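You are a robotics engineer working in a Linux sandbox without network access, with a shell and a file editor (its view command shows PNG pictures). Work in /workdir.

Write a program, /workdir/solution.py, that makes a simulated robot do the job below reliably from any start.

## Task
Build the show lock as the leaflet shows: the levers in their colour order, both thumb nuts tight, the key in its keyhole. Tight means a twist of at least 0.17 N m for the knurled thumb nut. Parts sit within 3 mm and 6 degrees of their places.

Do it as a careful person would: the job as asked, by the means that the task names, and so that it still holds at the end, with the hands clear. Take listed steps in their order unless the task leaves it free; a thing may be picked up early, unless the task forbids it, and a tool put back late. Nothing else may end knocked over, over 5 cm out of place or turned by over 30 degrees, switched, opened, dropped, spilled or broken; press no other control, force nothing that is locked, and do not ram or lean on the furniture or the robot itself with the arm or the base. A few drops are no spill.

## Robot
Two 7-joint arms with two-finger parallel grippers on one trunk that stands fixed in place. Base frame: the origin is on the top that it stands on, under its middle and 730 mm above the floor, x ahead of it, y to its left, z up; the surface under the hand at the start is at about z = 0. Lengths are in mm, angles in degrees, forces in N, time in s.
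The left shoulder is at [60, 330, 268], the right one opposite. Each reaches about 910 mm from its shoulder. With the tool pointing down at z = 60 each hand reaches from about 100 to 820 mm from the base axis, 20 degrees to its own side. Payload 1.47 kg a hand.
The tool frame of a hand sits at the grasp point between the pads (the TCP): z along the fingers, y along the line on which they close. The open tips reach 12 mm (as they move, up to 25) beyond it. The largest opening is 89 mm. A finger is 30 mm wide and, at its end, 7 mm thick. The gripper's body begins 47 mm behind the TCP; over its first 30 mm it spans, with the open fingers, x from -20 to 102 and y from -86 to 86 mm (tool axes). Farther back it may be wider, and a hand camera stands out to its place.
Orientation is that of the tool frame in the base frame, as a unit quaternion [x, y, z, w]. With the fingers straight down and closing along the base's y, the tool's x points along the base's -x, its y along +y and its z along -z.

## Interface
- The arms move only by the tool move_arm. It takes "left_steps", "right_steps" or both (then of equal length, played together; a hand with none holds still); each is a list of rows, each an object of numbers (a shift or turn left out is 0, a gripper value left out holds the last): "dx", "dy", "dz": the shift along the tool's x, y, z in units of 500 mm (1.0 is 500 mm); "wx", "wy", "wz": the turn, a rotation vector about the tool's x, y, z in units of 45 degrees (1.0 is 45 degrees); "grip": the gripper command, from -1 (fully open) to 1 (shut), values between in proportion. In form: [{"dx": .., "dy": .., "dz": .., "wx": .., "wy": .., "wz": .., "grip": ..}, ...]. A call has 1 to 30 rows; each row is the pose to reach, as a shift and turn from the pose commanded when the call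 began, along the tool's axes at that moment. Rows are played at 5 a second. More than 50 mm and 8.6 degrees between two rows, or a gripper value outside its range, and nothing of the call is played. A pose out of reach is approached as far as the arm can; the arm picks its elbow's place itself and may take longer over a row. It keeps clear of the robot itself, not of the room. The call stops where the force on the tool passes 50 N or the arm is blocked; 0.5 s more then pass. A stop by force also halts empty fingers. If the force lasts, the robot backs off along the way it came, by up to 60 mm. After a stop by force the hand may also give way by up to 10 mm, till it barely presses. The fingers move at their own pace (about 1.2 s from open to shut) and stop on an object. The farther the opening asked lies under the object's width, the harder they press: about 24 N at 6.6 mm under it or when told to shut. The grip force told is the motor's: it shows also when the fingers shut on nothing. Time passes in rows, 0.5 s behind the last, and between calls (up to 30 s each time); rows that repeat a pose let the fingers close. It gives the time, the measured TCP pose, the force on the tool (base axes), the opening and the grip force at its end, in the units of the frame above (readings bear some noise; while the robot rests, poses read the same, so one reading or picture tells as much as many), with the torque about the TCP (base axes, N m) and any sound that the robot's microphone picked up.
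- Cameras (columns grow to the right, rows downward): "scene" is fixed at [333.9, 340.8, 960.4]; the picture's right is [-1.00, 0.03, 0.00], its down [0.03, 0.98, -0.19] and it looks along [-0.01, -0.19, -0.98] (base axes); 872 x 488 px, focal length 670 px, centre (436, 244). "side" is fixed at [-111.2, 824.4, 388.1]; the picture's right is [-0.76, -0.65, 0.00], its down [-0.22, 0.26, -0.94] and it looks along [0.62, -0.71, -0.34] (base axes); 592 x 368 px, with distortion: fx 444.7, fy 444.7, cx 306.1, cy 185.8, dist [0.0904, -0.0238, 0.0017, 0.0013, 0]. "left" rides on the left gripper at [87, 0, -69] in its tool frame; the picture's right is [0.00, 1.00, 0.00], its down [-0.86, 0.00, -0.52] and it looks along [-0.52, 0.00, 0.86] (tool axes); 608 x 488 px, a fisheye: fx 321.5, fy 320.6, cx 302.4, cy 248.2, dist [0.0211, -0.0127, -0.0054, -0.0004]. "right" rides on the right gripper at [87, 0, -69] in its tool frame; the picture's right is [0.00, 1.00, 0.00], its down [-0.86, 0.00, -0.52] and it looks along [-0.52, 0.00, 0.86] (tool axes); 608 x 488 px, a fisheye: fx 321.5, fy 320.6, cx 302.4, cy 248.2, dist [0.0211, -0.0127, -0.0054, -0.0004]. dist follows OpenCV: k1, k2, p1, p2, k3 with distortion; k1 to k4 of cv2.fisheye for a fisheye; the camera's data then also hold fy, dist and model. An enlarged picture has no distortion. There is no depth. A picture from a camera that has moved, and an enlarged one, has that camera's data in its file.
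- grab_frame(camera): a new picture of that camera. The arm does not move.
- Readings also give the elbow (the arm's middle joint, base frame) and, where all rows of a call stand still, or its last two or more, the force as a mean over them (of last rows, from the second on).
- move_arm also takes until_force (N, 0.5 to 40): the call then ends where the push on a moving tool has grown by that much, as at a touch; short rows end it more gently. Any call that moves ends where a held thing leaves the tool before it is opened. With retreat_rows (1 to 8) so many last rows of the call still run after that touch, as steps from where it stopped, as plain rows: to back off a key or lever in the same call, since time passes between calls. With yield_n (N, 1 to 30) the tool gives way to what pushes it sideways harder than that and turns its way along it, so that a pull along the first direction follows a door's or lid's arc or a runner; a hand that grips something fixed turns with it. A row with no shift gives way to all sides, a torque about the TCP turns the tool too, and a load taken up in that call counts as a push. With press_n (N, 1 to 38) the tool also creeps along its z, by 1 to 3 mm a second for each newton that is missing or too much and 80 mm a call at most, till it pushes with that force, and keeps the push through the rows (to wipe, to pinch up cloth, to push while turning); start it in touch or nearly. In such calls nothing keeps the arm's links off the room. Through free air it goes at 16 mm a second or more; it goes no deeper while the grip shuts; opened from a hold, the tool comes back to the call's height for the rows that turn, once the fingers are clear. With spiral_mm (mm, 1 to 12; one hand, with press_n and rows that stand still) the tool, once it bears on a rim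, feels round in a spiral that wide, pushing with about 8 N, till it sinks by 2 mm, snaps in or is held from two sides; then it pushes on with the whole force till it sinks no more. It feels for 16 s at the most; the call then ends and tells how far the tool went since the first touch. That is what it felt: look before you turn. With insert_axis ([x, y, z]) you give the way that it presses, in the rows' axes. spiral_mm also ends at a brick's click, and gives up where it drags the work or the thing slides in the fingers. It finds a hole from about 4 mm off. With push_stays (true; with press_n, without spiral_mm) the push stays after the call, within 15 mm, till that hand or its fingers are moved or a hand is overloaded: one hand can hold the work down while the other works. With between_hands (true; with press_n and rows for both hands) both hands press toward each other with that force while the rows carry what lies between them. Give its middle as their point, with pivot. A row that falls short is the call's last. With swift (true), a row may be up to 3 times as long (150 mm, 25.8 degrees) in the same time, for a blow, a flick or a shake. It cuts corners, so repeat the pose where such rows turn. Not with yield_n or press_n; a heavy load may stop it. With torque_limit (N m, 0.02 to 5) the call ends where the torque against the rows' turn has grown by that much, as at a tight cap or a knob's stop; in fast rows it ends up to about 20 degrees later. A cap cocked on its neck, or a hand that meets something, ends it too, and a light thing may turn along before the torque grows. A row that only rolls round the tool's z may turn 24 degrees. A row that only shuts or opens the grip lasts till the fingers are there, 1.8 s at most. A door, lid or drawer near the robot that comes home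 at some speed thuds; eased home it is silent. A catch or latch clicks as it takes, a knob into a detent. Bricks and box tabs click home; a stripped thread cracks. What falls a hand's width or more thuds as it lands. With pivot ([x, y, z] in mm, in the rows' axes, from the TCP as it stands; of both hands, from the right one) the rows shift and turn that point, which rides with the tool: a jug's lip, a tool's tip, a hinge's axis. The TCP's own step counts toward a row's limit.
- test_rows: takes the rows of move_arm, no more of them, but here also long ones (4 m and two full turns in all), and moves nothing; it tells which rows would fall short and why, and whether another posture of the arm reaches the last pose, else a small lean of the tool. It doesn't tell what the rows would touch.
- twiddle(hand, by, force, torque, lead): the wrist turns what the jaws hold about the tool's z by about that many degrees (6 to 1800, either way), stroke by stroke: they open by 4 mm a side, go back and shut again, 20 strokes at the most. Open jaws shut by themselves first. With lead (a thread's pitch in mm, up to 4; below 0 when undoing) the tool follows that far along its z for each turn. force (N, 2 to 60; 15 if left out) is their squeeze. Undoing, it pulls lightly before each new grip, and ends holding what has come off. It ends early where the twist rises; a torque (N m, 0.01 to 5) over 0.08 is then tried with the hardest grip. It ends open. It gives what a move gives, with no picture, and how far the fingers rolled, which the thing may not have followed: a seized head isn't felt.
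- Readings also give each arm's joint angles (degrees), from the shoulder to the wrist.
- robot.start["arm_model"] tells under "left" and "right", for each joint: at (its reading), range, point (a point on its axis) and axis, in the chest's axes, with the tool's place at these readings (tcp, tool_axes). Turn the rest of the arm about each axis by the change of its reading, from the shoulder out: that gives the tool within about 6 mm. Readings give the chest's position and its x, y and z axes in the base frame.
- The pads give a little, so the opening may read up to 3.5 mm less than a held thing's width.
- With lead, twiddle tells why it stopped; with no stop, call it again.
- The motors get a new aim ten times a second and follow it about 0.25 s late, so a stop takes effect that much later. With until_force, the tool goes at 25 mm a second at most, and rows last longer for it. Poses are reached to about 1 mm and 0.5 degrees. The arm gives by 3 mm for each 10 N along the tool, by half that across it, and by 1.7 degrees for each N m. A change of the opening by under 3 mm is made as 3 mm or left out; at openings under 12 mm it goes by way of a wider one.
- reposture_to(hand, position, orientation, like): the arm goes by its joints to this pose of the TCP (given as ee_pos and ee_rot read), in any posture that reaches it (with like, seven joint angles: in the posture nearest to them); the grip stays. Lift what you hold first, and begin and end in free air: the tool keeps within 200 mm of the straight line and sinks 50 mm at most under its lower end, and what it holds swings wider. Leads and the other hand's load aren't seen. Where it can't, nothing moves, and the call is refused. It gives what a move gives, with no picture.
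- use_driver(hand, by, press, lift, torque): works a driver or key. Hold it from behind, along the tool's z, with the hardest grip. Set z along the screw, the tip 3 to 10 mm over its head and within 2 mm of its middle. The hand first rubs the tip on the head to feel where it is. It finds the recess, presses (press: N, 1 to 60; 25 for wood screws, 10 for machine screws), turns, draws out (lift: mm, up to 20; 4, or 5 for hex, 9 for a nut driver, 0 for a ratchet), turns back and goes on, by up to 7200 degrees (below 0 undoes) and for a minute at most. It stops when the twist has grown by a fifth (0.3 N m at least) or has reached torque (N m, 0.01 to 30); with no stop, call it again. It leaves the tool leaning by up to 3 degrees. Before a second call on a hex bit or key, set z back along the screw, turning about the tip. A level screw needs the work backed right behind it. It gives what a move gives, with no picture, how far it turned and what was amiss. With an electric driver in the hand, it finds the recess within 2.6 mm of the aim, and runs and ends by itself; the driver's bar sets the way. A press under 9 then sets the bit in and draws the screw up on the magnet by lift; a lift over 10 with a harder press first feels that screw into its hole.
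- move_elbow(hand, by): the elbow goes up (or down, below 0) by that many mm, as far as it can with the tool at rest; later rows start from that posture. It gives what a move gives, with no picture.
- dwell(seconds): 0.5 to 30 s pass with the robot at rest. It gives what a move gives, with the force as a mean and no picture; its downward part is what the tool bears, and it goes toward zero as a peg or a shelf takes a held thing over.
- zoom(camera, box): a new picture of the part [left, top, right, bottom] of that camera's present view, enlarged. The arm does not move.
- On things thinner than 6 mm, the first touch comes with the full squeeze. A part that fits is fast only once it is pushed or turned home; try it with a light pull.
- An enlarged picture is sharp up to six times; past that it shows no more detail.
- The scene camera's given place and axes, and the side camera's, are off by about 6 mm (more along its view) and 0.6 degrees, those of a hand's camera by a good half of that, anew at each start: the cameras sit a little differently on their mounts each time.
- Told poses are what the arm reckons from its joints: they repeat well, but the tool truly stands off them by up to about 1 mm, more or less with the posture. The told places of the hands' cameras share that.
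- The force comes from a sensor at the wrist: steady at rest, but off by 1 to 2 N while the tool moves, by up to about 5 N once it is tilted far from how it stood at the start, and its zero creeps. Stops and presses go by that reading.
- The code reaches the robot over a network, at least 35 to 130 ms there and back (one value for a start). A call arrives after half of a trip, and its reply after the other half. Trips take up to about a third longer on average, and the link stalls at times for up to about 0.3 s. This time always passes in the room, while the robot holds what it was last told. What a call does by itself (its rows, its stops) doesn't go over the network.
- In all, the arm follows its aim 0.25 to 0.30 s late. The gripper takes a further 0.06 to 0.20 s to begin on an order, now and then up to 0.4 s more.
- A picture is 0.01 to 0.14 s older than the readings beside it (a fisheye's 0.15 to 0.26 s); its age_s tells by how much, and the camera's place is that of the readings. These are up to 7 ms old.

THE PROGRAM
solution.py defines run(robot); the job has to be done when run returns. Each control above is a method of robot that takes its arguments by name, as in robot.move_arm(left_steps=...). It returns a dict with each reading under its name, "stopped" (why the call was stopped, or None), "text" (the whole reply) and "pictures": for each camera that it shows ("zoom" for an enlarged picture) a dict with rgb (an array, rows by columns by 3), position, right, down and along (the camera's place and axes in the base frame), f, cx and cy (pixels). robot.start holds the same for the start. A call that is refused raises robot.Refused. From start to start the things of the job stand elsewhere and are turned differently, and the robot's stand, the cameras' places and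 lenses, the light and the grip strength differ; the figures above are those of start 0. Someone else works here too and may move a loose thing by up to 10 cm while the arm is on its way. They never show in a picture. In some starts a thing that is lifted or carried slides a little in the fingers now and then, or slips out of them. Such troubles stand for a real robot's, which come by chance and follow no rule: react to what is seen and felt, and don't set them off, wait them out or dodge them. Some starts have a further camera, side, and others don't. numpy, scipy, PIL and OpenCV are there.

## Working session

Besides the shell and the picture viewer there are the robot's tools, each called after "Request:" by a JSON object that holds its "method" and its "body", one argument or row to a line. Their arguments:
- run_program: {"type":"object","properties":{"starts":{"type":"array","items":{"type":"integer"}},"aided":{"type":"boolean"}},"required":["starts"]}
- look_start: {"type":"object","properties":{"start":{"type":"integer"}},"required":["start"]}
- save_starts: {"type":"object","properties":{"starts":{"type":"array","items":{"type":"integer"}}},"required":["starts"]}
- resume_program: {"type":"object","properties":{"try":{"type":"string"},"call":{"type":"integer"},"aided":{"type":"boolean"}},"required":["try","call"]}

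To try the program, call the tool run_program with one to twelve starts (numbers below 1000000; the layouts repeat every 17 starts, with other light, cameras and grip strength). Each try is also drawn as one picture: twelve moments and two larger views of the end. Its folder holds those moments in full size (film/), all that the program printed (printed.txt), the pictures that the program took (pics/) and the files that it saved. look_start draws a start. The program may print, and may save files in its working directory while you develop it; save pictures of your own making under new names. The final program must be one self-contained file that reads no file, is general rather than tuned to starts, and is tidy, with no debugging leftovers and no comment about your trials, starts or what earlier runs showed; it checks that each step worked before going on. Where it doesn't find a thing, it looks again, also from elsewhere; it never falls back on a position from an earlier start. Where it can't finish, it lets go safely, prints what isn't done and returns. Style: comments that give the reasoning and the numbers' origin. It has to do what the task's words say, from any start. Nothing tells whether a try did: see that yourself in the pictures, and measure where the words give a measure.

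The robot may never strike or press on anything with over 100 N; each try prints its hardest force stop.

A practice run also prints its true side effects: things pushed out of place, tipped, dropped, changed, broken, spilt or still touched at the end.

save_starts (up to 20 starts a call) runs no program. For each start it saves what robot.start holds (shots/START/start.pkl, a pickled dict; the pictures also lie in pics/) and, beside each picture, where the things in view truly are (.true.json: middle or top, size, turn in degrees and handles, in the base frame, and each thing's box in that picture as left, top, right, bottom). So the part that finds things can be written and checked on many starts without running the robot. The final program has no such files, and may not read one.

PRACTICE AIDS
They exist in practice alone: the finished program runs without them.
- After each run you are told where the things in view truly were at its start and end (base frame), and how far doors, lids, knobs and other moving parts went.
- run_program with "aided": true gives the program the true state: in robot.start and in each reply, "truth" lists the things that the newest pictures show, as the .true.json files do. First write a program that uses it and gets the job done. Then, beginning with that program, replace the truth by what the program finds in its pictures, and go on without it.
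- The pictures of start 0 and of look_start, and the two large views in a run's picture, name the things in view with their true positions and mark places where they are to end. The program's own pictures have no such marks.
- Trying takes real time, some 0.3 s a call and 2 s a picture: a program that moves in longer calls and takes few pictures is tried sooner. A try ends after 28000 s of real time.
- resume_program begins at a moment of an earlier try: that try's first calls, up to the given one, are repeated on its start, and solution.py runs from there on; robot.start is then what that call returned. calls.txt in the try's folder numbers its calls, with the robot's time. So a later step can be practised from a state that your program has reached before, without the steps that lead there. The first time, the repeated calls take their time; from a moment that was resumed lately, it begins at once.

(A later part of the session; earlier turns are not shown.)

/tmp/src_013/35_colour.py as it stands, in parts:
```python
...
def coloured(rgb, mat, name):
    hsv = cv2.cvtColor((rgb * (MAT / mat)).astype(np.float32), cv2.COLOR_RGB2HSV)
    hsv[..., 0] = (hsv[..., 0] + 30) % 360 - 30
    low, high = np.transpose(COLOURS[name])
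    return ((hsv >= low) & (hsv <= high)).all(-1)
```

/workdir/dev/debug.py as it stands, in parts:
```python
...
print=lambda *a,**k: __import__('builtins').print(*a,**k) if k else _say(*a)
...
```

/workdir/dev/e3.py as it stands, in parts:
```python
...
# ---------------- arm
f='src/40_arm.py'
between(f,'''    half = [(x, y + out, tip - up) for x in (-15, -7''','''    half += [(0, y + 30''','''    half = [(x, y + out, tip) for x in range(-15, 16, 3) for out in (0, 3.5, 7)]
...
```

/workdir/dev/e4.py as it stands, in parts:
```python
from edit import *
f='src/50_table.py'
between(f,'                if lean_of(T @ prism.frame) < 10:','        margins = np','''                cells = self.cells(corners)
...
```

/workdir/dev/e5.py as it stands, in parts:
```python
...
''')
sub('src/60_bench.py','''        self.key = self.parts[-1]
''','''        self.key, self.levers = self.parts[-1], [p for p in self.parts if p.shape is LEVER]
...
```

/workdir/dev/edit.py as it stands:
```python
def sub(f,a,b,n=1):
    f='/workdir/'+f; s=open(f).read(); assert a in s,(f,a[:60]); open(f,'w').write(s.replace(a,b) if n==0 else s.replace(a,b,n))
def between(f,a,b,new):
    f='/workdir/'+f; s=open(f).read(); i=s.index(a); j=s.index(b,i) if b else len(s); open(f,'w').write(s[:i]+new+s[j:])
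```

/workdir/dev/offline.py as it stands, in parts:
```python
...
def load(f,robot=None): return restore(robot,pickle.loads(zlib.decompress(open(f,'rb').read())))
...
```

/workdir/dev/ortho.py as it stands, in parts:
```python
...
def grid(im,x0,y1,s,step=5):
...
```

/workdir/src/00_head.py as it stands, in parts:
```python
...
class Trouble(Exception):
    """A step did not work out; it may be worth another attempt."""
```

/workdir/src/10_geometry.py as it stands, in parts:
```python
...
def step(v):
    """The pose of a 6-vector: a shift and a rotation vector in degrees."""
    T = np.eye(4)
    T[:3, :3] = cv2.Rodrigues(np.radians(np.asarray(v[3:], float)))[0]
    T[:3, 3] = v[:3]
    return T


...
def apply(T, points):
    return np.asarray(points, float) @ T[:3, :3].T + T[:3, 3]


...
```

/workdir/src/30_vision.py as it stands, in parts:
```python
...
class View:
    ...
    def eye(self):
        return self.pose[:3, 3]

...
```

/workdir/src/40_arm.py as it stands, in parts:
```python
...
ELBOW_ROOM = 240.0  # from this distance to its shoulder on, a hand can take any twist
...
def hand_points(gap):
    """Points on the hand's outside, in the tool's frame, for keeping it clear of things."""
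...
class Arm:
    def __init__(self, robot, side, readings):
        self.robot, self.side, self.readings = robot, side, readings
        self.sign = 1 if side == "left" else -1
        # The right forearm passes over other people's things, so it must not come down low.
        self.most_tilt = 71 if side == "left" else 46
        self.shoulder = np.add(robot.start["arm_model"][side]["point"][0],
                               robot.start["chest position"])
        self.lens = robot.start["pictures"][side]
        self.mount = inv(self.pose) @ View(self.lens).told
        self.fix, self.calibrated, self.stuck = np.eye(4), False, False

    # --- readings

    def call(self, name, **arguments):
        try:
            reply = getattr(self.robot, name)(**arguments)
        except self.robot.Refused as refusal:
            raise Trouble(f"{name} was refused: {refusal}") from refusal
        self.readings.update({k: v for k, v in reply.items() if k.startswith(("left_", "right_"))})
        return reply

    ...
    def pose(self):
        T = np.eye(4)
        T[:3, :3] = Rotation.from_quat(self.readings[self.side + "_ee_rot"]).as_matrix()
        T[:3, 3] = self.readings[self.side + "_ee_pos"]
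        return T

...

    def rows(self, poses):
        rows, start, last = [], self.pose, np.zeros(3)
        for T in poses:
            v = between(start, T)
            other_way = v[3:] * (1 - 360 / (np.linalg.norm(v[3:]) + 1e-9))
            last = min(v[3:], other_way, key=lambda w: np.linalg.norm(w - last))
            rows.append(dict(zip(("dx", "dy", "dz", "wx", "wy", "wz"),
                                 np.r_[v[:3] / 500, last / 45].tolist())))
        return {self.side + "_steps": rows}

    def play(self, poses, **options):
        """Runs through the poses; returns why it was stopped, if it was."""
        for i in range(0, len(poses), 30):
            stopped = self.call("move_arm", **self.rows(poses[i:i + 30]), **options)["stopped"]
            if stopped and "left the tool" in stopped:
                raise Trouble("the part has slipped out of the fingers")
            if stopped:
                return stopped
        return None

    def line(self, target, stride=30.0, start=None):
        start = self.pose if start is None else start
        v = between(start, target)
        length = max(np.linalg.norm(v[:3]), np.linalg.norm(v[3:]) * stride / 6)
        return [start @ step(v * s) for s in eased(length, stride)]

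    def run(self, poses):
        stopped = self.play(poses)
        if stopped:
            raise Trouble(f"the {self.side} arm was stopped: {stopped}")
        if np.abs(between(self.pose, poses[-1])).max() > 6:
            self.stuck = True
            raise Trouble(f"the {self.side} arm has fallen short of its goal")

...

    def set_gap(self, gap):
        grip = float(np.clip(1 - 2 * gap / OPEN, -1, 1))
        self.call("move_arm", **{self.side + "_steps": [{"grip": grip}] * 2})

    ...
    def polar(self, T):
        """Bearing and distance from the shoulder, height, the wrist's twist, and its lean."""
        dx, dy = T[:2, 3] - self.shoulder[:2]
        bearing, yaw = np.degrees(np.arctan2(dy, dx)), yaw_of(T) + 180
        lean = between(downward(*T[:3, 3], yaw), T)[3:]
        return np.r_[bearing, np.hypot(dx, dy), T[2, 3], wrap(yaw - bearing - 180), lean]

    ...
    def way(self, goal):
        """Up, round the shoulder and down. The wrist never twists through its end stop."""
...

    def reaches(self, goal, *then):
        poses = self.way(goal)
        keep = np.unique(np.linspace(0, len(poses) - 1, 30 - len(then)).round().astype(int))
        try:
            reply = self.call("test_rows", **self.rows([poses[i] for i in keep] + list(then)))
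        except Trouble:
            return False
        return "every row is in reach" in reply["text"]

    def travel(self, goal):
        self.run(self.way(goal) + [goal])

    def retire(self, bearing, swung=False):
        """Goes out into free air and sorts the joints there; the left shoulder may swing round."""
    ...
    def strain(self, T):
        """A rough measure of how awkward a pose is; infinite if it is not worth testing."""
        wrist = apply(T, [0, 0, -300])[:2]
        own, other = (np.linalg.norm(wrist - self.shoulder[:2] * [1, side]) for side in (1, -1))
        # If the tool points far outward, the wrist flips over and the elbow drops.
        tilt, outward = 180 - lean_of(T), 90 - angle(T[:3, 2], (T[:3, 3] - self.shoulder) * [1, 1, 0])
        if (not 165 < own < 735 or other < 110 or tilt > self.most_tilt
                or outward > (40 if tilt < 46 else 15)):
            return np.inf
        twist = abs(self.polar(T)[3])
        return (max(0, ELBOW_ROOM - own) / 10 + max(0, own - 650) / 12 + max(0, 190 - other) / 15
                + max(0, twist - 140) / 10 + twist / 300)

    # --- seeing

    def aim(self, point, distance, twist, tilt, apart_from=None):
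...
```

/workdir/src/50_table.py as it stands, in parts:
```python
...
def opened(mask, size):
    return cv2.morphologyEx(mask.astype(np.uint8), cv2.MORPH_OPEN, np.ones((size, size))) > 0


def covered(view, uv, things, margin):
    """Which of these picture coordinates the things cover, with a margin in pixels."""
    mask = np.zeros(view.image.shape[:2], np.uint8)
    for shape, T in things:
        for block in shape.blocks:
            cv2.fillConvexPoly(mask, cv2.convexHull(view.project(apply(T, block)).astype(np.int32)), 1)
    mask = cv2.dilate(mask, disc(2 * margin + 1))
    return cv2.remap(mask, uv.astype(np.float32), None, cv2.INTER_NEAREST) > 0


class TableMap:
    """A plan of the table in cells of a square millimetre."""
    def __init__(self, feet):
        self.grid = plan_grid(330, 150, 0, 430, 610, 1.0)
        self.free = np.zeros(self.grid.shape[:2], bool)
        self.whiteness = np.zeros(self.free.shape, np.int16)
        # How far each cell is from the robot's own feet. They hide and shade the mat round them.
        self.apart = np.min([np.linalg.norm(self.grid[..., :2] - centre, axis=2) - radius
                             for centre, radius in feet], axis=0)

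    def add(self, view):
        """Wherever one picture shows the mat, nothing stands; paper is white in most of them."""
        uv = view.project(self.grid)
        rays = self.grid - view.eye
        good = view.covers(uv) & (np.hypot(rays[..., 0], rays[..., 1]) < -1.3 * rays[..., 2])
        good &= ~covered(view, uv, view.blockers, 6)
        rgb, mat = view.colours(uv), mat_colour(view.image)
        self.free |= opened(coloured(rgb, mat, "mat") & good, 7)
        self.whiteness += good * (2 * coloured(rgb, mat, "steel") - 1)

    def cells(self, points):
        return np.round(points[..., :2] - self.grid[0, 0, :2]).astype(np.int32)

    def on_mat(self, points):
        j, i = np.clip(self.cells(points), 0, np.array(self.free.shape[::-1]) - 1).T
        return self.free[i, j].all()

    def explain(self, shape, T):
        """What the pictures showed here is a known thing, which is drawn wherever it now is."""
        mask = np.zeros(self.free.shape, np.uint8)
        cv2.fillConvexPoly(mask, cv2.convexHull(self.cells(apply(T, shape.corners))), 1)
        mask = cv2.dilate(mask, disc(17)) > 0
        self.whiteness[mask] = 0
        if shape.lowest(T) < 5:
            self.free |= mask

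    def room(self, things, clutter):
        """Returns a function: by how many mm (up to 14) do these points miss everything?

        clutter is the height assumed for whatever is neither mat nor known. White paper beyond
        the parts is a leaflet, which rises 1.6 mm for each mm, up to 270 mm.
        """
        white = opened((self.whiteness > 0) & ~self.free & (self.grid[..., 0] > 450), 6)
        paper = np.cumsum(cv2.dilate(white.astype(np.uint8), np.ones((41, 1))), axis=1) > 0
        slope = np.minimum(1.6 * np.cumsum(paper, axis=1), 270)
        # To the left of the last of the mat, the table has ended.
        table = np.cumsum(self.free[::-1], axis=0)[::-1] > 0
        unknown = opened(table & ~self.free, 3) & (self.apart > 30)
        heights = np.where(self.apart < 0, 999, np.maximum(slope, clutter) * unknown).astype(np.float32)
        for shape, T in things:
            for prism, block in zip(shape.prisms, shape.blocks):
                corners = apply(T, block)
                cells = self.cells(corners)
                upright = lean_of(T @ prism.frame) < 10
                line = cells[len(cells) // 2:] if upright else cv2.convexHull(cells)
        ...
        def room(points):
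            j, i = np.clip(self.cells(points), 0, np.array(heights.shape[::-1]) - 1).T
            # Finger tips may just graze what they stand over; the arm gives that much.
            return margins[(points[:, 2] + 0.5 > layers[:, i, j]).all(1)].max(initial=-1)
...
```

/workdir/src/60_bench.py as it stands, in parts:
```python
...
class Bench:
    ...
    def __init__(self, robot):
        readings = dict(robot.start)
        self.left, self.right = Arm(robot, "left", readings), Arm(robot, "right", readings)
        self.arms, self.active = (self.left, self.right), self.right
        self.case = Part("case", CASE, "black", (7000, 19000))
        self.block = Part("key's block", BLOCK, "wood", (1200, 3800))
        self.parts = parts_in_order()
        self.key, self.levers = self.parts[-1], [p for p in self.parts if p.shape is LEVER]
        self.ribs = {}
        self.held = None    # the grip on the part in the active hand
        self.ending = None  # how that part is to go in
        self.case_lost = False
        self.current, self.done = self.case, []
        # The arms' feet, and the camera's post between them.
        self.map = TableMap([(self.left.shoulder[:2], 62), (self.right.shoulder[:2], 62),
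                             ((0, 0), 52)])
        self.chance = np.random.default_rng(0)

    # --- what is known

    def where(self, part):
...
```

```bash
cd /workdir; sed -n 55,182p src/20_shapes.py; cat dev/debug.py; cat dev/drops.py; cat dev/offline.py; cat dev/edit.py
```

```text
Prism = namedtuple("Prism", "outer z0 z1 holes edges frame", defaults=((), "top", np.eye(4)))


class Shape:
    CELL = 0.25

    def __init__(self, *prisms, spacing=1.0):
        self.prisms, self.spacing = prisms, spacing
        self.blocks = [apply(p.frame, np.vstack([at_height(p.outer, p.z0), at_height(p.outer, p.z1)]))
                       for p in prisms]
        self.corners = np.vstack(self.blocks)
        self.low, self.high = self.corners.min(0), self.corners.max(0)
        self.centre = (self.low + self.high) / 2
        self.radius = np.linalg.norm(self.corners - self.centre, axis=1).max()
        self._sample_edges()
        self._fill_cells()

    def _sample_edges(self):
        found = [np.zeros((0, 13))]
        for p in self.prisms:
            holes = [h[::-1] for h in p.holes]
            rims = {"top": ([p.outer, *holes], p.z1), "foot": ([p.outer], p.z0), "under": (holes, p.z0)}
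            rows = [rim_edges(line, z, self.spacing) for name, (lines, z) in rims.items()
                    if name in p.edges for line in lines]
            if "sides" in p.edges:
                rows.append(side_edges(p.outer, p.z0, p.z1, self.spacing))
            for r in rows:
                # A probe lies just off the surface; if it can be seen, so can its edge.
                off = 0.1 if lean_of(p.frame) < 1 else 0.4 * np.sign(r[:, 2:3])
                probes, R = r[:, :3] + 0.45 * r[:, 6:9] + off * UP, p.frame[:3, :3].T
                found.append(np.c_[apply(p.frame, r[:, :3]), r[:, 3:6] @ R, r[:, 6:9] @ R,
                                   apply(p.frame, probes), r[:, 9]])
        self.points, self.tangents, self.outward, self.probes, self.bend = np.split(
            np.vstack(found), (3, 6, 9, 12), axis=1)

    def _fill_cells(self):
        """For each cell of the plan: the heights between which there is material."""
        self.origin = self.low[:2] - 1
        width, height = ((self.high[:2] + 1 - self.origin) / self.CELL).astype(int) + 1
        self.bottom = np.full((height, width), np.inf, np.float32)
        self.top = np.full((height, width), -np.inf, np.float32)
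        for p, block in zip(self.prisms, self.blocks):
            pieces = [(p.outer, p.holes, p.z0, p.z1)]
            if lean_of(p.frame) > 1:
                # A prism on its side is filled with thin upright ones, one for each of its sides.
                a, b = np.split(block, 2)
                pieces = [(q[:, :2], (), *sorted((q[0, 2], block[:, 2].mean())))
                          for q in np.stack([a, np.roll(a, 1, 0), np.roll(b, 1, 0), b], 1)]
            for outer, holes, z0, z1 in pieces:
                mask = np.zeros((height, width), np.uint8)
                for line, value in [(outer, 1)] + [(h, 0) for h in holes]:
                    cells = np.round((line - self.origin) / self.CELL * 16).astype(np.int32)
                    cv2.fillPoly(mask, [cells], value, shift=4)
                self.bottom[mask > 0] = np.minimum(self.bottom[mask > 0], z0)
                self.top[mask > 0] = np.maximum(self.top[mask > 0], z1)

    @cached_property
    def whole(self):
        """The shape with all its edges, for when it is seen from the side or from below."""
        return Shape(*(p._replace(edges="top foot under sides") for p in self.prisms),
                     spacing=self.spacing)

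    def contains(self, points):
        cells = np.round((points[..., :2] - self.origin) / self.CELL).astype(int)
        i = np.clip(cells[..., 1], 0, self.top.shape[0] - 1)
        j = np.clip(cells[..., 0], 0, self.top.shape[1] - 1)
        return (points[..., 2] > self.bottom[i, j]) & (points[..., 2] < self.top[i, j])

    def hides(self, points, eye):
        """Which points this shape hides from the eye (both in the shape's frame)."""
        rays = eye - points
        rays[np.abs(rays) < 1e-9] = 1e-9
        a, b = (self.low - points) / rays, (self.high - points) / rays
        enter = np.maximum(np.minimum(a, b).max(1), 0)
        leave = np.minimum(np.maximum(a, b).min(1), 1)
        hidden = np.zeros(len(points), bool)
        hit = leave > enter
        t = enter[hit, None] + (leave - enter)[hit, None] * np.linspace(0.01, 0.99, 60)
        hidden[hit] = self.contains(points[hit, None] + t[..., None] * rays[hit, None]).any(1)
        return hidden

    def shows(self, eye):
        """Which of its own edge points the eye sees, and not end on."""
        rays = unit(eye - self.points)
        across = np.linalg.norm(np.cross(rays, self.tangents), axis=1)
        seen = (across > 0.3) & (np.abs((rays * self.outward).sum(1)) < 1.01 * across * self.bend[:, 0])
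        seen[seen] = ~self.hides(self.probes[seen], eye)
        return seen

    @cached_property
    def balance(self):
        """Its centre of mass."""
        i, j = np.nonzero(self.top > self.bottom)
        middles = np.c_[self.origin + np.c_[j, i] * self.CELL, (self.top[i, j] + self.bottom[i, j]) / 2]
        return np.average(middles, 0, self.top[i, j] - self.bottom[i, j])

    @cached_property
    def hull(self):
        return ConvexHull(self.corners - self.balance).equations

    def settles(self, down):
        """Which of its directions ends up pointing down if it is let go with this one down.

        It tips onto the face of its hull that lies under its centre of mass, again and again.
        """
        face = None
        while face != (face := np.argmin(self.hull[:, :3] @ down / self.hull[:, 3])):
            down = self.hull[face, :3]
        return down

    def lowest(self, T):
        return apply(T, self.corners)[:, 2].min()

    def laid(self, T, down):
        """T, turned so that this direction of the shape points down, and set on the table."""
        axis = np.cross(T[:3, :3] @ down, -UP) + [1e-9, 0, 0]
        middle = pose(*apply(T, self.centre))
        T = middle @ step(np.r_[0, 0, 0, unit(axis) * angle(T[:3, :3] @ down, -UP)]) @ inv(middle) @ T
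        return raised(T, -self.lowest(T))

    def settled(self, T):
        """A measured pose, rid of small errors if it is one at rest on the table."""
        down, resting = -T[2, :3], self.settles(-T[2, :3])
        if abs(self.lowest(T)) > 2:
            return T
        return self.laid(T, resting if angle(down, resting) < 60 / self.radius else down)




# ======================= DEBUG (never in the final file) =======================
import pickle, time, traceback, sys, zlib, base64
from PIL import Image
_T0=time.time(); _N=[0]; _LOG=open('log.txt','w'); _NOW=[0.0]
def log(*a):
    print(f'[{_NOW[0]:.0f}s c{_N[0]}]',*a,file=_LOG,flush=True)
_NAMES={v:k for k,v in list(globals().items()) if isinstance(v,Shape)}
def _name(s): return _NAMES.get(s) or [n+'w' for k,n in _NAMES.items() if vars(k).get('whole') is s][0]
def _p(T): return f'({T[0,3]:.1f},{T[1,3]:.1f},{T[2,3]:.1f} y{yaw_of(T):.1f} l{lean_of(T):.1f})' if T is not None else 'None'
def _overlay(v,shape,T,others,tag):
    im=v.picture['rgb'].copy(); m=v.shows(shape,T,others)
    for u in v.project(apply(T,shape.points[m])):
        if 1<u[0]<im.shape[1]-1 and 0<u[1]<im.shape[0]: im[int(u[1]),int(u[0])-1:int(u[0])+1]=(255,0,255)
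    cv2.putText(im,tag,(4,16),0,.55,(255,255,0),1); Image.fromarray(im).save(f'o{_N[0]:04d}_{tag.split()[0]}.jpg',quality=88)
_depth=[0]
_fit,_best_fit,_recognise,_recognise_fallen=fit,best_fit,recognise,recognise_fallen
def _report(shape,f,views,others):
    view=views[-1]
    if _depth[0]==0:
        log('  fit',_name(shape),f'{f.score:.2f}',_p(f.pose)); _overlay(view,shape,f.pose,others,f'{_name(shape)} {f.score:.2f}')
def fit(shape,T,view,freedom,reach=2.5,others=(),**k):
    f=_fit(shape,T,view,freedom,reach,others,**k); _report(shape,f,view,others); return f
def best_fit(shape,starts,view,freedom,reach=2.5,others=(),**k):
    _depth[0]+=1; f=_best_fit(shape,starts,view,freedom,reach,others,**k); _depth[0]-=1; _report(shape,f,view,others); return f
def recognise(part,view,spot,*a):
    _depth[0]+=1; f=_recognise(part,view,spot,*a); _depth[0]-=1
    log('  recognise',part.name,np.round(spot),f'{f.score:.2f}',_p(f.pose))
    return f
def recognise_fallen(part,view,spot,known,level):
    _depth[0]+=1; f=_recognise_fallen(part,view,spot,known,level); _depth[0]-=1
    log('fallen?',part.name,np.round(spot),level,f'{f.score:.2f}',_p(f.pose)); _overlay(view,part.shape.whole,f.pose,(),f'fallen{int(level)} {f.score:.2f}')
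    return f
class _Robot:
    def __init__(s,r): s.r=r; s.start=r.start; s.Refused=r.Refused
    def __getattr__(s,name):
        def call(**k):
            try: rep=getattr(s.r,name)(**k)
            except s.r.Refused as e: log('  REFUSED',name,e); raise
            _N[0]+=1; _NOW[0]=rep.get('time_s',_NOW[0])
            if name=='test_rows':
                if 'every row is in reach' not in rep['text']: log('  test:',rep['text'][:110].replace('\n',' '))
            elif name not in('grab_frame','zoom','dwell','move_arm') or rep.get('stopped') or 'heard' in rep['text'] or 'sound' in rep['text']:
                side='left' if 'left_steps' in k or k.get('hand')=='left' else 'right'
                extra=[l for l in rep['text'].split('\n') if not l.startswith(('left_','right_','time_s','chest','left joints','right joints'))]
                extra=' '.join(extra).replace("the force on the tool changed by as much as was asked; the commanded pose now lies on the row's","TOUCH")
                log('  ',name,{a:b for a,b in k.items() if 'steps' not in a},'|',extra[:330],rep.get(side+'_ee_pos'),'F',rep.get(side+'_wrist_force'),'M',rep.get(side+'_torque'),'gap',rep.get(side+'_finger_gap'))
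            return rep
        return call
def _wrap(cls,name,show):
    f=getattr(cls,name)
    def g(self,*a,**k):
        try: r=f(self,*a,**k)
        except Trouble as e:
            if not getattr(e,'logged',0): e.logged=1; log(name,'TROUBLE',e)
            raise
        t=show(self,a,r)
        if t: log(name,t)
        return r
    setattr(cls,name,g)
_wrap(Bench,'calibrate',lambda s,a,r:f'{a[0].side} fix {np.round(between(np.eye(4),a[0].fix),2)} case {_p(s.case.pose)}')
_wrap(Bench,'look_at_held',lambda s,a,r:f'{a[1].name} change {np.round(between(r.pose,a[2].pose),2)} gap {a[0].gap}')
_wrap(Planner,'plan_drag',lambda s,a,r:f'=== {a[0].name} {_p(a[0].pose)} to {_p(a[1])} '+('NONE' if r is None else f'{r.arm.side} cost {r.cost:.1f} {_p(a[0].pose@r.grip.pose)}'))
_wrap(Builder,'comb',lambda s,a,r:'done')
_wrap(Planner,'plan',lambda s,a,r:f'=== {a[0].name} {_p(a[0].pose)} NONE' if r is None else f'=== {a[0].name} {_p(a[0].pose)} {r.arm.side} cost {r.cost:.1f} gap {r.gap} pick {np.round(r.arm.polar(a[0].pose@r.grip.pose))} '+(f'RELAY w{r.grip.width}' if r.target is None else f'place {np.round(r.arm.polar(s.case.pose@r.target@r.grip.pose)[:4])}'))
_wrap(Planner,'free_place',lambda s,a,r:_p(r[0])+_p(r[1]))
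_wrap(Builder,'inspect',lambda s,a,r:f'>>> {a[0].name} '+('None' if r is None else f'{np.round(misplacement(a[0],r),1)} {np.round(between(a[0].seat,r),1)}'))
_wrap(Builder,'install',lambda s,a,r:None)
_wrap(Bench,'find',lambda s,a,r:f'{a[0].name} {_p(a[0].pose)}')
_wrap(Bench,'confirm',lambda s,a,r:f'{a[0].name} {r} {_p(a[0].pose)}')
_wrap(Bench,'find_case',lambda s,a,r:_p(s.case.pose))
_wrap(Builder,'recover',lambda s,a,r:'done')
_wrap(Arm,'feel',lambda s,a,r:f'left {r:.2f} off {np.round(between(s.pose,a[0]),2)} F {s.readings[s.side+"_wrist_force"]}')
_wrap(Arm,'travel',lambda s,a,r:f'{s.side} {np.round(s.polar(s.pose)[:4])} J {np.round(s.joints)} elbow {np.round(s.readings[s.side+"_elbow"])}')
_wrap(Arm,'settle',lambda s,a,r:f'{np.round(between(s.pose,a[0]),2)}')
def _all(s): return [s.case,s.block,*s.parts]
def _state(s):
    arms={a.side:{k:v for k,v in vars(a).items() if k not in('robot','readings')} for a in (s.left,s.right)}
    arms={a:{**d,'lens':{**d['lens'],'rgb':np.zeros_like(d['lens']['rgb'])}} for a,d in arms.items()}
    return dict(arms=arms,readings={k:v for k,v in s.left.readings.items() if k.startswith(('left_','right_'))},
        parts=[(p.pose,p.seated,p.last_seen) for p in _all(s)],ribs={_all(s).index(p):T for p,T in s.ribs.items()},
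        map={k:v for k,v in vars(s.map).items() if k not in('grid','apart')},active=s.active.side,done=[s.parts.index(p) for p in s.done],failed=[p.failed for p in s.parts])
def restore(robot,st):
    class R: start=None
    b=Builder.__new__(Builder); rd=st['readings']; init=Arm.__init__
    def fake(a,r,side,readings): a.stuck=False; a.most_tilt=71 if side=="left" else 46; vars(a).update(st['arms'][side]); a.robot=robot; a.readings=rd
    Arm.__init__=fake; R.start={}; b.__init__(R); Arm.__init__=init
    b.active=getattr(b,st['active'])
    for p,(T,sd,ls) in zip(_all(b),st['parts']): p.pose,p.seated,p.last_seen=T,sd,ls
    b.ribs={_all(b)[i]:T for i,T in st['ribs'].items()}; vars(b.map).update({k:(v if v.shape==b.map.free.shape else v.repeat(2,0).repeat(2,1)) for k,v in st['map'].items() if k!='feet'})
    b.done=[b.parts[i] for i in st.get('done',[i for i,p in enumerate(b.parts) if p.seated])]
    return b
_install=Builder.install
def _inst(s,part):
    open(f'state_{_N[0]}_{part.name.split()[0]}.pkl','wb').write(zlib.compress(pickle.dumps(_state(s)))); return _install(s,part)
Builder.install=_inst
def resume(robot,blob,call):
    _N[0]=call; b=restore(robot,pickle.loads(zlib.decompress(base64.b64decode(blob)))); b.left.rest()
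    return b
def _say(*a):
    log('PRINT',*a); __import__('builtins').print(f'[{_NOW[0]:.0f}s c{_N[0]}]',*a)
print=lambda *a,**k: __import__('builtins').print(*a,**k) if k else _say(*a)
_run=run
def run(robot):
    np.set_printoptions(suppress=True,linewidth=200)
    try: _run(_Robot(robot))
    except Exception: log(traceback.format_exc()); print(traceback.format_exc()[-300:])
    print('real',round(time.time()-_T0),'s, cpu',round(time.process_time()))

# ---- deliberate drops (debug only)
_CASES=[(297,143),(277,305),(327,168),(220,153),(267,154),(314,161),(318,158),(173,157),(276,131),(284,137),(216,118),(355,130),(277,167),(242,117),(349,191),(264,111),(347,174)]
_DROPS={0:'latch mid,follower case,red case,cover mid,key mid',2:'bolt lift,sleeve case,blue mid,collar case,nut case,key lift',
3:'latch case,sleeve mid,gold lift,cover case,nut mid',4:'bolt case,follower mid,green case,collar mid,key case',
5:'latch lift,sleeve lift,purple case,cover lift,nut case',9:'bolt mid,follower lift,red mid,collar lift,nut lift,key mid',
10:'latch case,follower case,blue case,cover case,key case',12:'bolt case,sleeve case,purple mid,nut case,key lift',
13:'latch mid,red lift,gold case,collar case,cover mid,nut mid',16:'bolt mid,sleeve mid,green mid,cover lift,key mid'}
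_todo=[None]
_insert=Builder.insert
def _dropping(s,arm,part,target):
    if _todo[0] is None:
        k=int(np.argmin([np.linalg.norm(s.case.pose[:2,3]-c) for c in _CASES])); _todo[0]=dict(d.split() for d in _DROPS.get(k,'').split(',') if d); log('layout',k,_todo[0])
    phase=_todo[0].pop(part.name.split()[0],None)
    if phase:
        tool=lambda h: s.case.pose@raised(target,h)@s.held.pose
        above=part.entry-target[2,3]; goal=tool(max(above+45,CARRY-20-tool(0)[2,3])); way=arm.way(goal)
        if phase=='mid': arm.run(way[:len(way)*6//10])
        if phase=='case': arm.run(way); arm.move(tool(above+s.chance.uniform(15,50)))
        arm.rest(); _say('DROP',part.name,phase); log(_p(arm.pose@inv(s.held.pose)))
        arm.set_gap(s.held.width+(26 if part is s.key else 4)); arm.rest(); arm.set_gap(0)
        raise Trouble('the part has slipped out of the fingers')
    return _insert(s,arm,part,target)
Builder.insert=_dropping
_say0=_say
def _say(*a):
    log('PRINT',*a)
    if 'slipped out' not in str(a[0]): __import__('builtins').print(f'[{_NOW[0]:.0f}s]',*[str(x).replace('Another attempt is needed: ','! ') for x in a])
from env import *
import zlib,re
_src=open('/workdir/dev/debug.py').read()
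exec(_src[_src.index('def _all(s)'):_src.index('_install=')],globals())
exec(_src[_src.index('def _p(T)'):_src.index('def _overlay')],globals())
P=_p
def load(f,robot=None): return restore(robot,pickle.loads(zlib.decompress(open(f,'rb').read())))
def states(run): return sorted(glob.glob(f'/workdir/runs/{run}/state_*.pkl'),key=lambda f:int(f.split('_')[-2]))
def shots(run):
    d=f'/workdir/runs/{run}'; calls=[l.split() for l in open(d+'/calls.txt')]
    n=[int(c[0]) for c in calls if len(c)>3 and c[3] in('zoom','grab_frame')]
    files=[f for f in sorted(glob.glob(d+'/pics/*.png'),key=lambda f:int(f.split('/')[-1].split('_')[0])) if not f.split('/')[-1].startswith('000')]
    return dict(zip(n[-len(files):],files))
np.set_printoptions(suppress=True,linewidth=200,precision=2)
def sub(f,a,b,n=1):
    f='/workdir/'+f; s=open(f).read(); assert a in s,(f,a[:60]); open(f,'w').write(s.replace(a,b) if n==0 else s.replace(a,b,n))
def between(f,a,b,new):
    f='/workdir/'+f; s=open(f).read(); i=s.index(a); j=s.index(b,i) if b else len(s); open(f,'w').write(s[:i]+new+s[j:])
```

```bash
cd /workdir/dev; cat > e20.py <<'EOF'
from edit import *
A='src/40_arm.py'
sub(A,'''    def __init__(self, robot, side, readings):
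        self.robot, self.side, self.readings = robot, side, readings
''','''    def __init__(self, robot, side, readings, table):
        self.robot, self.side, self.readings, self.table = robot, side, readings, table
''')
sub(A,'''        self.fix, self.calibrated, self.stuck = np.eye(4), False, False
''','''        self.fix, self.calibrated, self.stuck = np.eye(4), False, False
        self.short = []  # poses that tested as in reach, but were not
''')
sub(A,'''    def rows(self, poses):
        rows, start, last = [], self.pose, np.zeros(3)
''','''    def rows(self, poses, start):
        rows, last = [], np.zeros(3)
''')
between(A,'    def play(self','    def line(','''    def play(self, poses, within=6.0, **options):
        """Runs through the poses; returns why it was stopped, if it was."""
        for batch in (poses[i:i + 30] for i in range(0, len(poses), 30)):
            stopped = self.call("move_arm", **self.rows(batch, self.pose), **options)["stopped"]
            if stopped and "left the tool" in stopped:
                raise Trouble("the part has slipped out of the fingers")
            if stopped:
                return stopped
            if np.abs(between(self.pose, batch[-1])).max() > within:
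                self.fall_short(batch[-1])
        return None

    def fall_short(self, goal):
        """Rows count from the pose commanded, so that has to come back to where the arm is."""
        self.stuck = True
        self.short.append(goal)
        self.call("move_arm", **self.rows(self.line(self.pose, start=goal), goal))
        raise Trouble(f"the {self.side} arm has fallen short of its goal")

''')
between(A,'    def run(self, poses)','    def set_gap(','''    def run(self, poses, within=6.0):
        if stopped := self.play(poses, within):
            raise Trouble(f"the {self.side} arm was stopped: {stopped}")

    def move(self, target, stride=30.0, within=6.0):
        self.run(self.line(target, stride) + [target] * 2, within)

    def settle(self, target):
        """The motors' aim comes in steps of 1 mm and 0.46 degrees; this finds the nearest."""
        if np.abs(between(self.pose, target)).max() > 2:
            self.move(target, 12, within=2.5)
        # More than two steps would only wind the aim up against whatever holds the arm back.
        given = 0
        while given < 2:
            shift, turn = (target - self.pose)[:3, 3], between(self.pose, target)[3:]
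            shift *= np.abs(shift) > 0.55
            turn *= np.abs(turn) > 0.33
            if not shift.any() and not turn.any():
                return
            self.run([pose(*shift) @ self.pose @ step(np.r_[0, 0, 0, turn])] * 3)
            given += np.abs([shift, turn]).max()

    def feel(self, target, force=4.0, stride=2.0):
        """Goes straight to the target but stops at a touch; returns the way that is left."""
        start = self.pose
        v = between(start, target)
        n = int(np.linalg.norm(v[:3]) / stride) + 1
        # Under a lighter touch than that, the arm gives by 0.3 mm for each newton.
        self.play([start @ step(v * k / n) for k in range(1, n + 1)] + [target],
                  within=3.5 + 0.3 * force, until_force=force)
        return between(self.pose, target)[:3] @ v[:3] / (np.linalg.norm(v[:3]) + 1e-9)

''')
between(A,'    def reaches(self','    def travel(','''    def reaches(self, goal, *then):
        poses = self.way(goal)
        if any(self.table.in_leaflet(apply(T, hand_points(0))) for T in poses
               if np.abs(between(self.pose, T)).max() > 20):
            return False
        keep = np.unique(np.linspace(0, len(poses) - 1, 30 - len(then)).round().astype(int))
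        try:
            reply = self.call("test_rows", **self.rows([poses[i] for i in keep] + list(then), self.pose))
        except Trouble:
            return False
        return "every row is in reach" in reply["text"]

''')
sub(A,'''        twist = abs(self.polar(T)[3])
        return (max(0, ELBOW_ROOM - own) / 10 + max(0, own - 650) / 12 + max(0, 190 - other) / 15
                + max(0, twist - 140) / 10 + twist / 300)
''','''        twist = abs(self.polar(T)[3])
        short = sum(np.linalg.norm((T - U)[:2, 3]) < 25 and np.abs(between(T, U)[3:]).max() < 25
                    for U in self.short)
        return (max(0, ELBOW_ROOM - own) / 10 + max(0, own - 650) / 12 + max(0, 190 - other) / 15
                + max(0, twist - 140) / 10 + twist / 300 + 14 * short)
''')

T='src/50_table.py'
sub(T,'''        self.whiteness = np.zeros(self.free.shape, np.int16)
''','''        self.whiteness = np.zeros(self.free.shape, np.int16)
        self.leaflet = np.zeros(self.free.shape)  # its height
''')
between(T,'''        self.whiteness += good''','    def explain(','''        self.whiteness += good * (2 * coloured(rgb, mat, "steel") - 1)
        self.raise_leaflet()

    def raise_leaflet(self):
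        """White paper beyond the parts is a leaflet, which rises 1.6 mm for each mm, up to 270 mm.

        Its upper half hangs over the mat, so there it counts for nothing that the mat was seen.
        """
        white = opened((self.whiteness > 0) & ~self.free & (self.grid[..., 0] > 450), 6)
        paper = np.cumsum(cv2.dilate(white.astype(np.uint8), np.ones((41, 1))), axis=1) > 0
        upper_half = np.cumsum(paper & ~self.free, axis=1) > 80
        self.leaflet = np.minimum(1.6 * np.cumsum(paper, axis=1), 270) * (~self.free | upper_half)

    def cells(self, points):
        return np.round(points[..., :2] - self.grid[0, 0, :2]).astype(np.int32)

    def index(self, points):
        return tuple(np.clip(self.cells(points)[:, ::-1], 0, np.array(self.free.shape) - 1).T)

    def on_mat(self, points):
        return self.free[self.index(points)].all()

    def in_leaflet(self, points):
        return (np.maximum(points[:, 2], 0) < self.leaflet[self.index(points)]).any()

''')
sub(T,'''            self.free |= mask

''','''            self.free |= mask
        self.raise_leaflet()

''')
between(T,'''        clutter is the height assumed''','        for shape, T in things:\n            for prism','''        clutter is the height assumed for whatever is neither mat nor known.
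        """
        # To the left of the last of the mat, the table has ended.
        table = np.cumsum(self.free[::-1], axis=0)[::-1] > 0
        unknown = opened(table & ~self.free, 3) & (self.apart > 30)
        heights = np.select([self.apart < 0, self.leaflet > 0, unknown],
                            [999, self.leaflet, clutter]).astype(np.float32)
''')
sub(T,'''            j, i = np.clip(self.cells(points), 0, np.array(heights.shape[::-1]) - 1).T
''','''            i, j = self.index(points)
''')

B='src/60_bench.py'
sub(B,'''        self.left, self.right = Arm(robot, "left", readings), Arm(robot, "right", readings)
        self.arms, self.active = (self.left, self.right), self.right
''','''        # The arms' feet, and the camera's post between them.
        self.map = TableMap([(robot.start["arm_model"][side]["point"][0][:2], 62)
                             for side in ("left", "right")] + [((0, 0), 52)])
        self.arms = [Arm(robot, side, readings, self.map) for side in ("left", "right")]
        self.left, self.right = self.arms
        self.active = self.right
''')
sub(B,'''        # The arms' feet, and the camera's post between them.
        self.map = TableMap([(self.left.shoulder[:2], 62), (self.right.shoulder[:2], 62),
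                             ((0, 0), 52)])
''','')
EOF
python3 e20.py; cd ..; python3 - <<'EOF'
import pickle
for n in (0,5,9):
    s=pickle.load(open(f'/workdir/shots/{n}/start.pkl','rb'))
    print(s['chest position'],s['arm_model']['left']['point'][0],s['arm_model']['right']['point'][0],s['chest axes'])
EOF
cat dev/env.py; sed -n 1,40p dev/t12.py
```

```text
[0.1, -0.2, 268.0] [60.0, 330.0, 0.0] [60.0, -330.0, 0.0] [[1.0, 0.0004, 0.0], [-0.0004, 1.0, 0.0], [0.0, 0.0, 1.0]]
[-0.1, -0.1, 268.0] [60.0, 330.0, 0.0] [60.0, -330.0, 0.0] [[1.0, 0.0004, 0.0], [-0.0004, 1.0, 0.0], [0.0, 0.0, 1.0]]
[-0.1, -0.1, 268.1] [60.0, 330.0, 0.0] [60.0, -330.0, 0.0] [[1.0, 0.0004, 0.0], [-0.0004, 1.0, 0.0], [0.0, 0.0, 1.0]]
import sys,glob,json,pickle
sys.path.insert(0,'/workdir/dev')
for f in sorted(glob.glob('/workdir/src/*.py')): exec(compile(open(f).read(),f,'exec'))
from mont import mont
from PIL import Image
def pic(f):
    p=json.load(open(f.replace('.png','.json'))); p['rgb']=np.array(Image.open(f).convert('RGB'))
    for k in ('position','right','down','along'): p[k]=np.array(p[k],float)
    return p
def truth(s):
    T={}
    for f in glob.glob(f'/workdir/shots/{s%17}/pics/*.true.json'):
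        for t in json.load(open(f))['things']: T[(t['name'],tuple(t['centre']))]=t
    return list(T.values())
def overlay(v,things,scale=1,col=((255,0,255),(0,255,255),(255,255,0))):
    im=cv2.resize(v.picture['rgb'],None,fx=scale,fy=scale,interpolation=cv2.INTER_CUBIC)
    for k,(s,T) in enumerate(things):
        m=v.shows(s,T,[t for j,t in enumerate(things) if j!=k])
        for u in v.project(apply(T,s.points[m]))*scale:
            im[int(u[1]),int(u[0])]=col[k%3]; im[int(u[1]),int(u[0])-1]=col[k%3]
    return im
from offline import *
import time
Arm.reaches=lambda s,*a:True
Arm.set_gap=lambda s,g:None
Bench.use=lambda s,a:None
for run in sys.argv[1:]:
    b=load(states(run)[-1])
    for s,T in b.ribs_and_things(): b.map.explain(s,T) if s is RIB else 0
    p=[q for q in b.parts if q not in b.done][0]
    if p.pose is None: print(run,p.name,'no pose'); continue
    t=time.time(); r=b.plan(p)
    print(run,p.name,P(p.pose), None if r is None else (r.arm.side,round(r.cost,1),r.grip.width,r.gap,r.arm.polar(p.pose@r.grip.pose).round(),r.target is not None),f'{time.time()-t:.1f}s')
    t=time.time(); g=b.ways_out(p); r=b.plan_drag(p,g[0])
    print('   drag',[P(x) for x in g[:2]],None if r is None else (r.arm.side,round(r.cost,1),P(p.pose@r.grip.pose)),f'{time.time()-t:.1f}s')
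```

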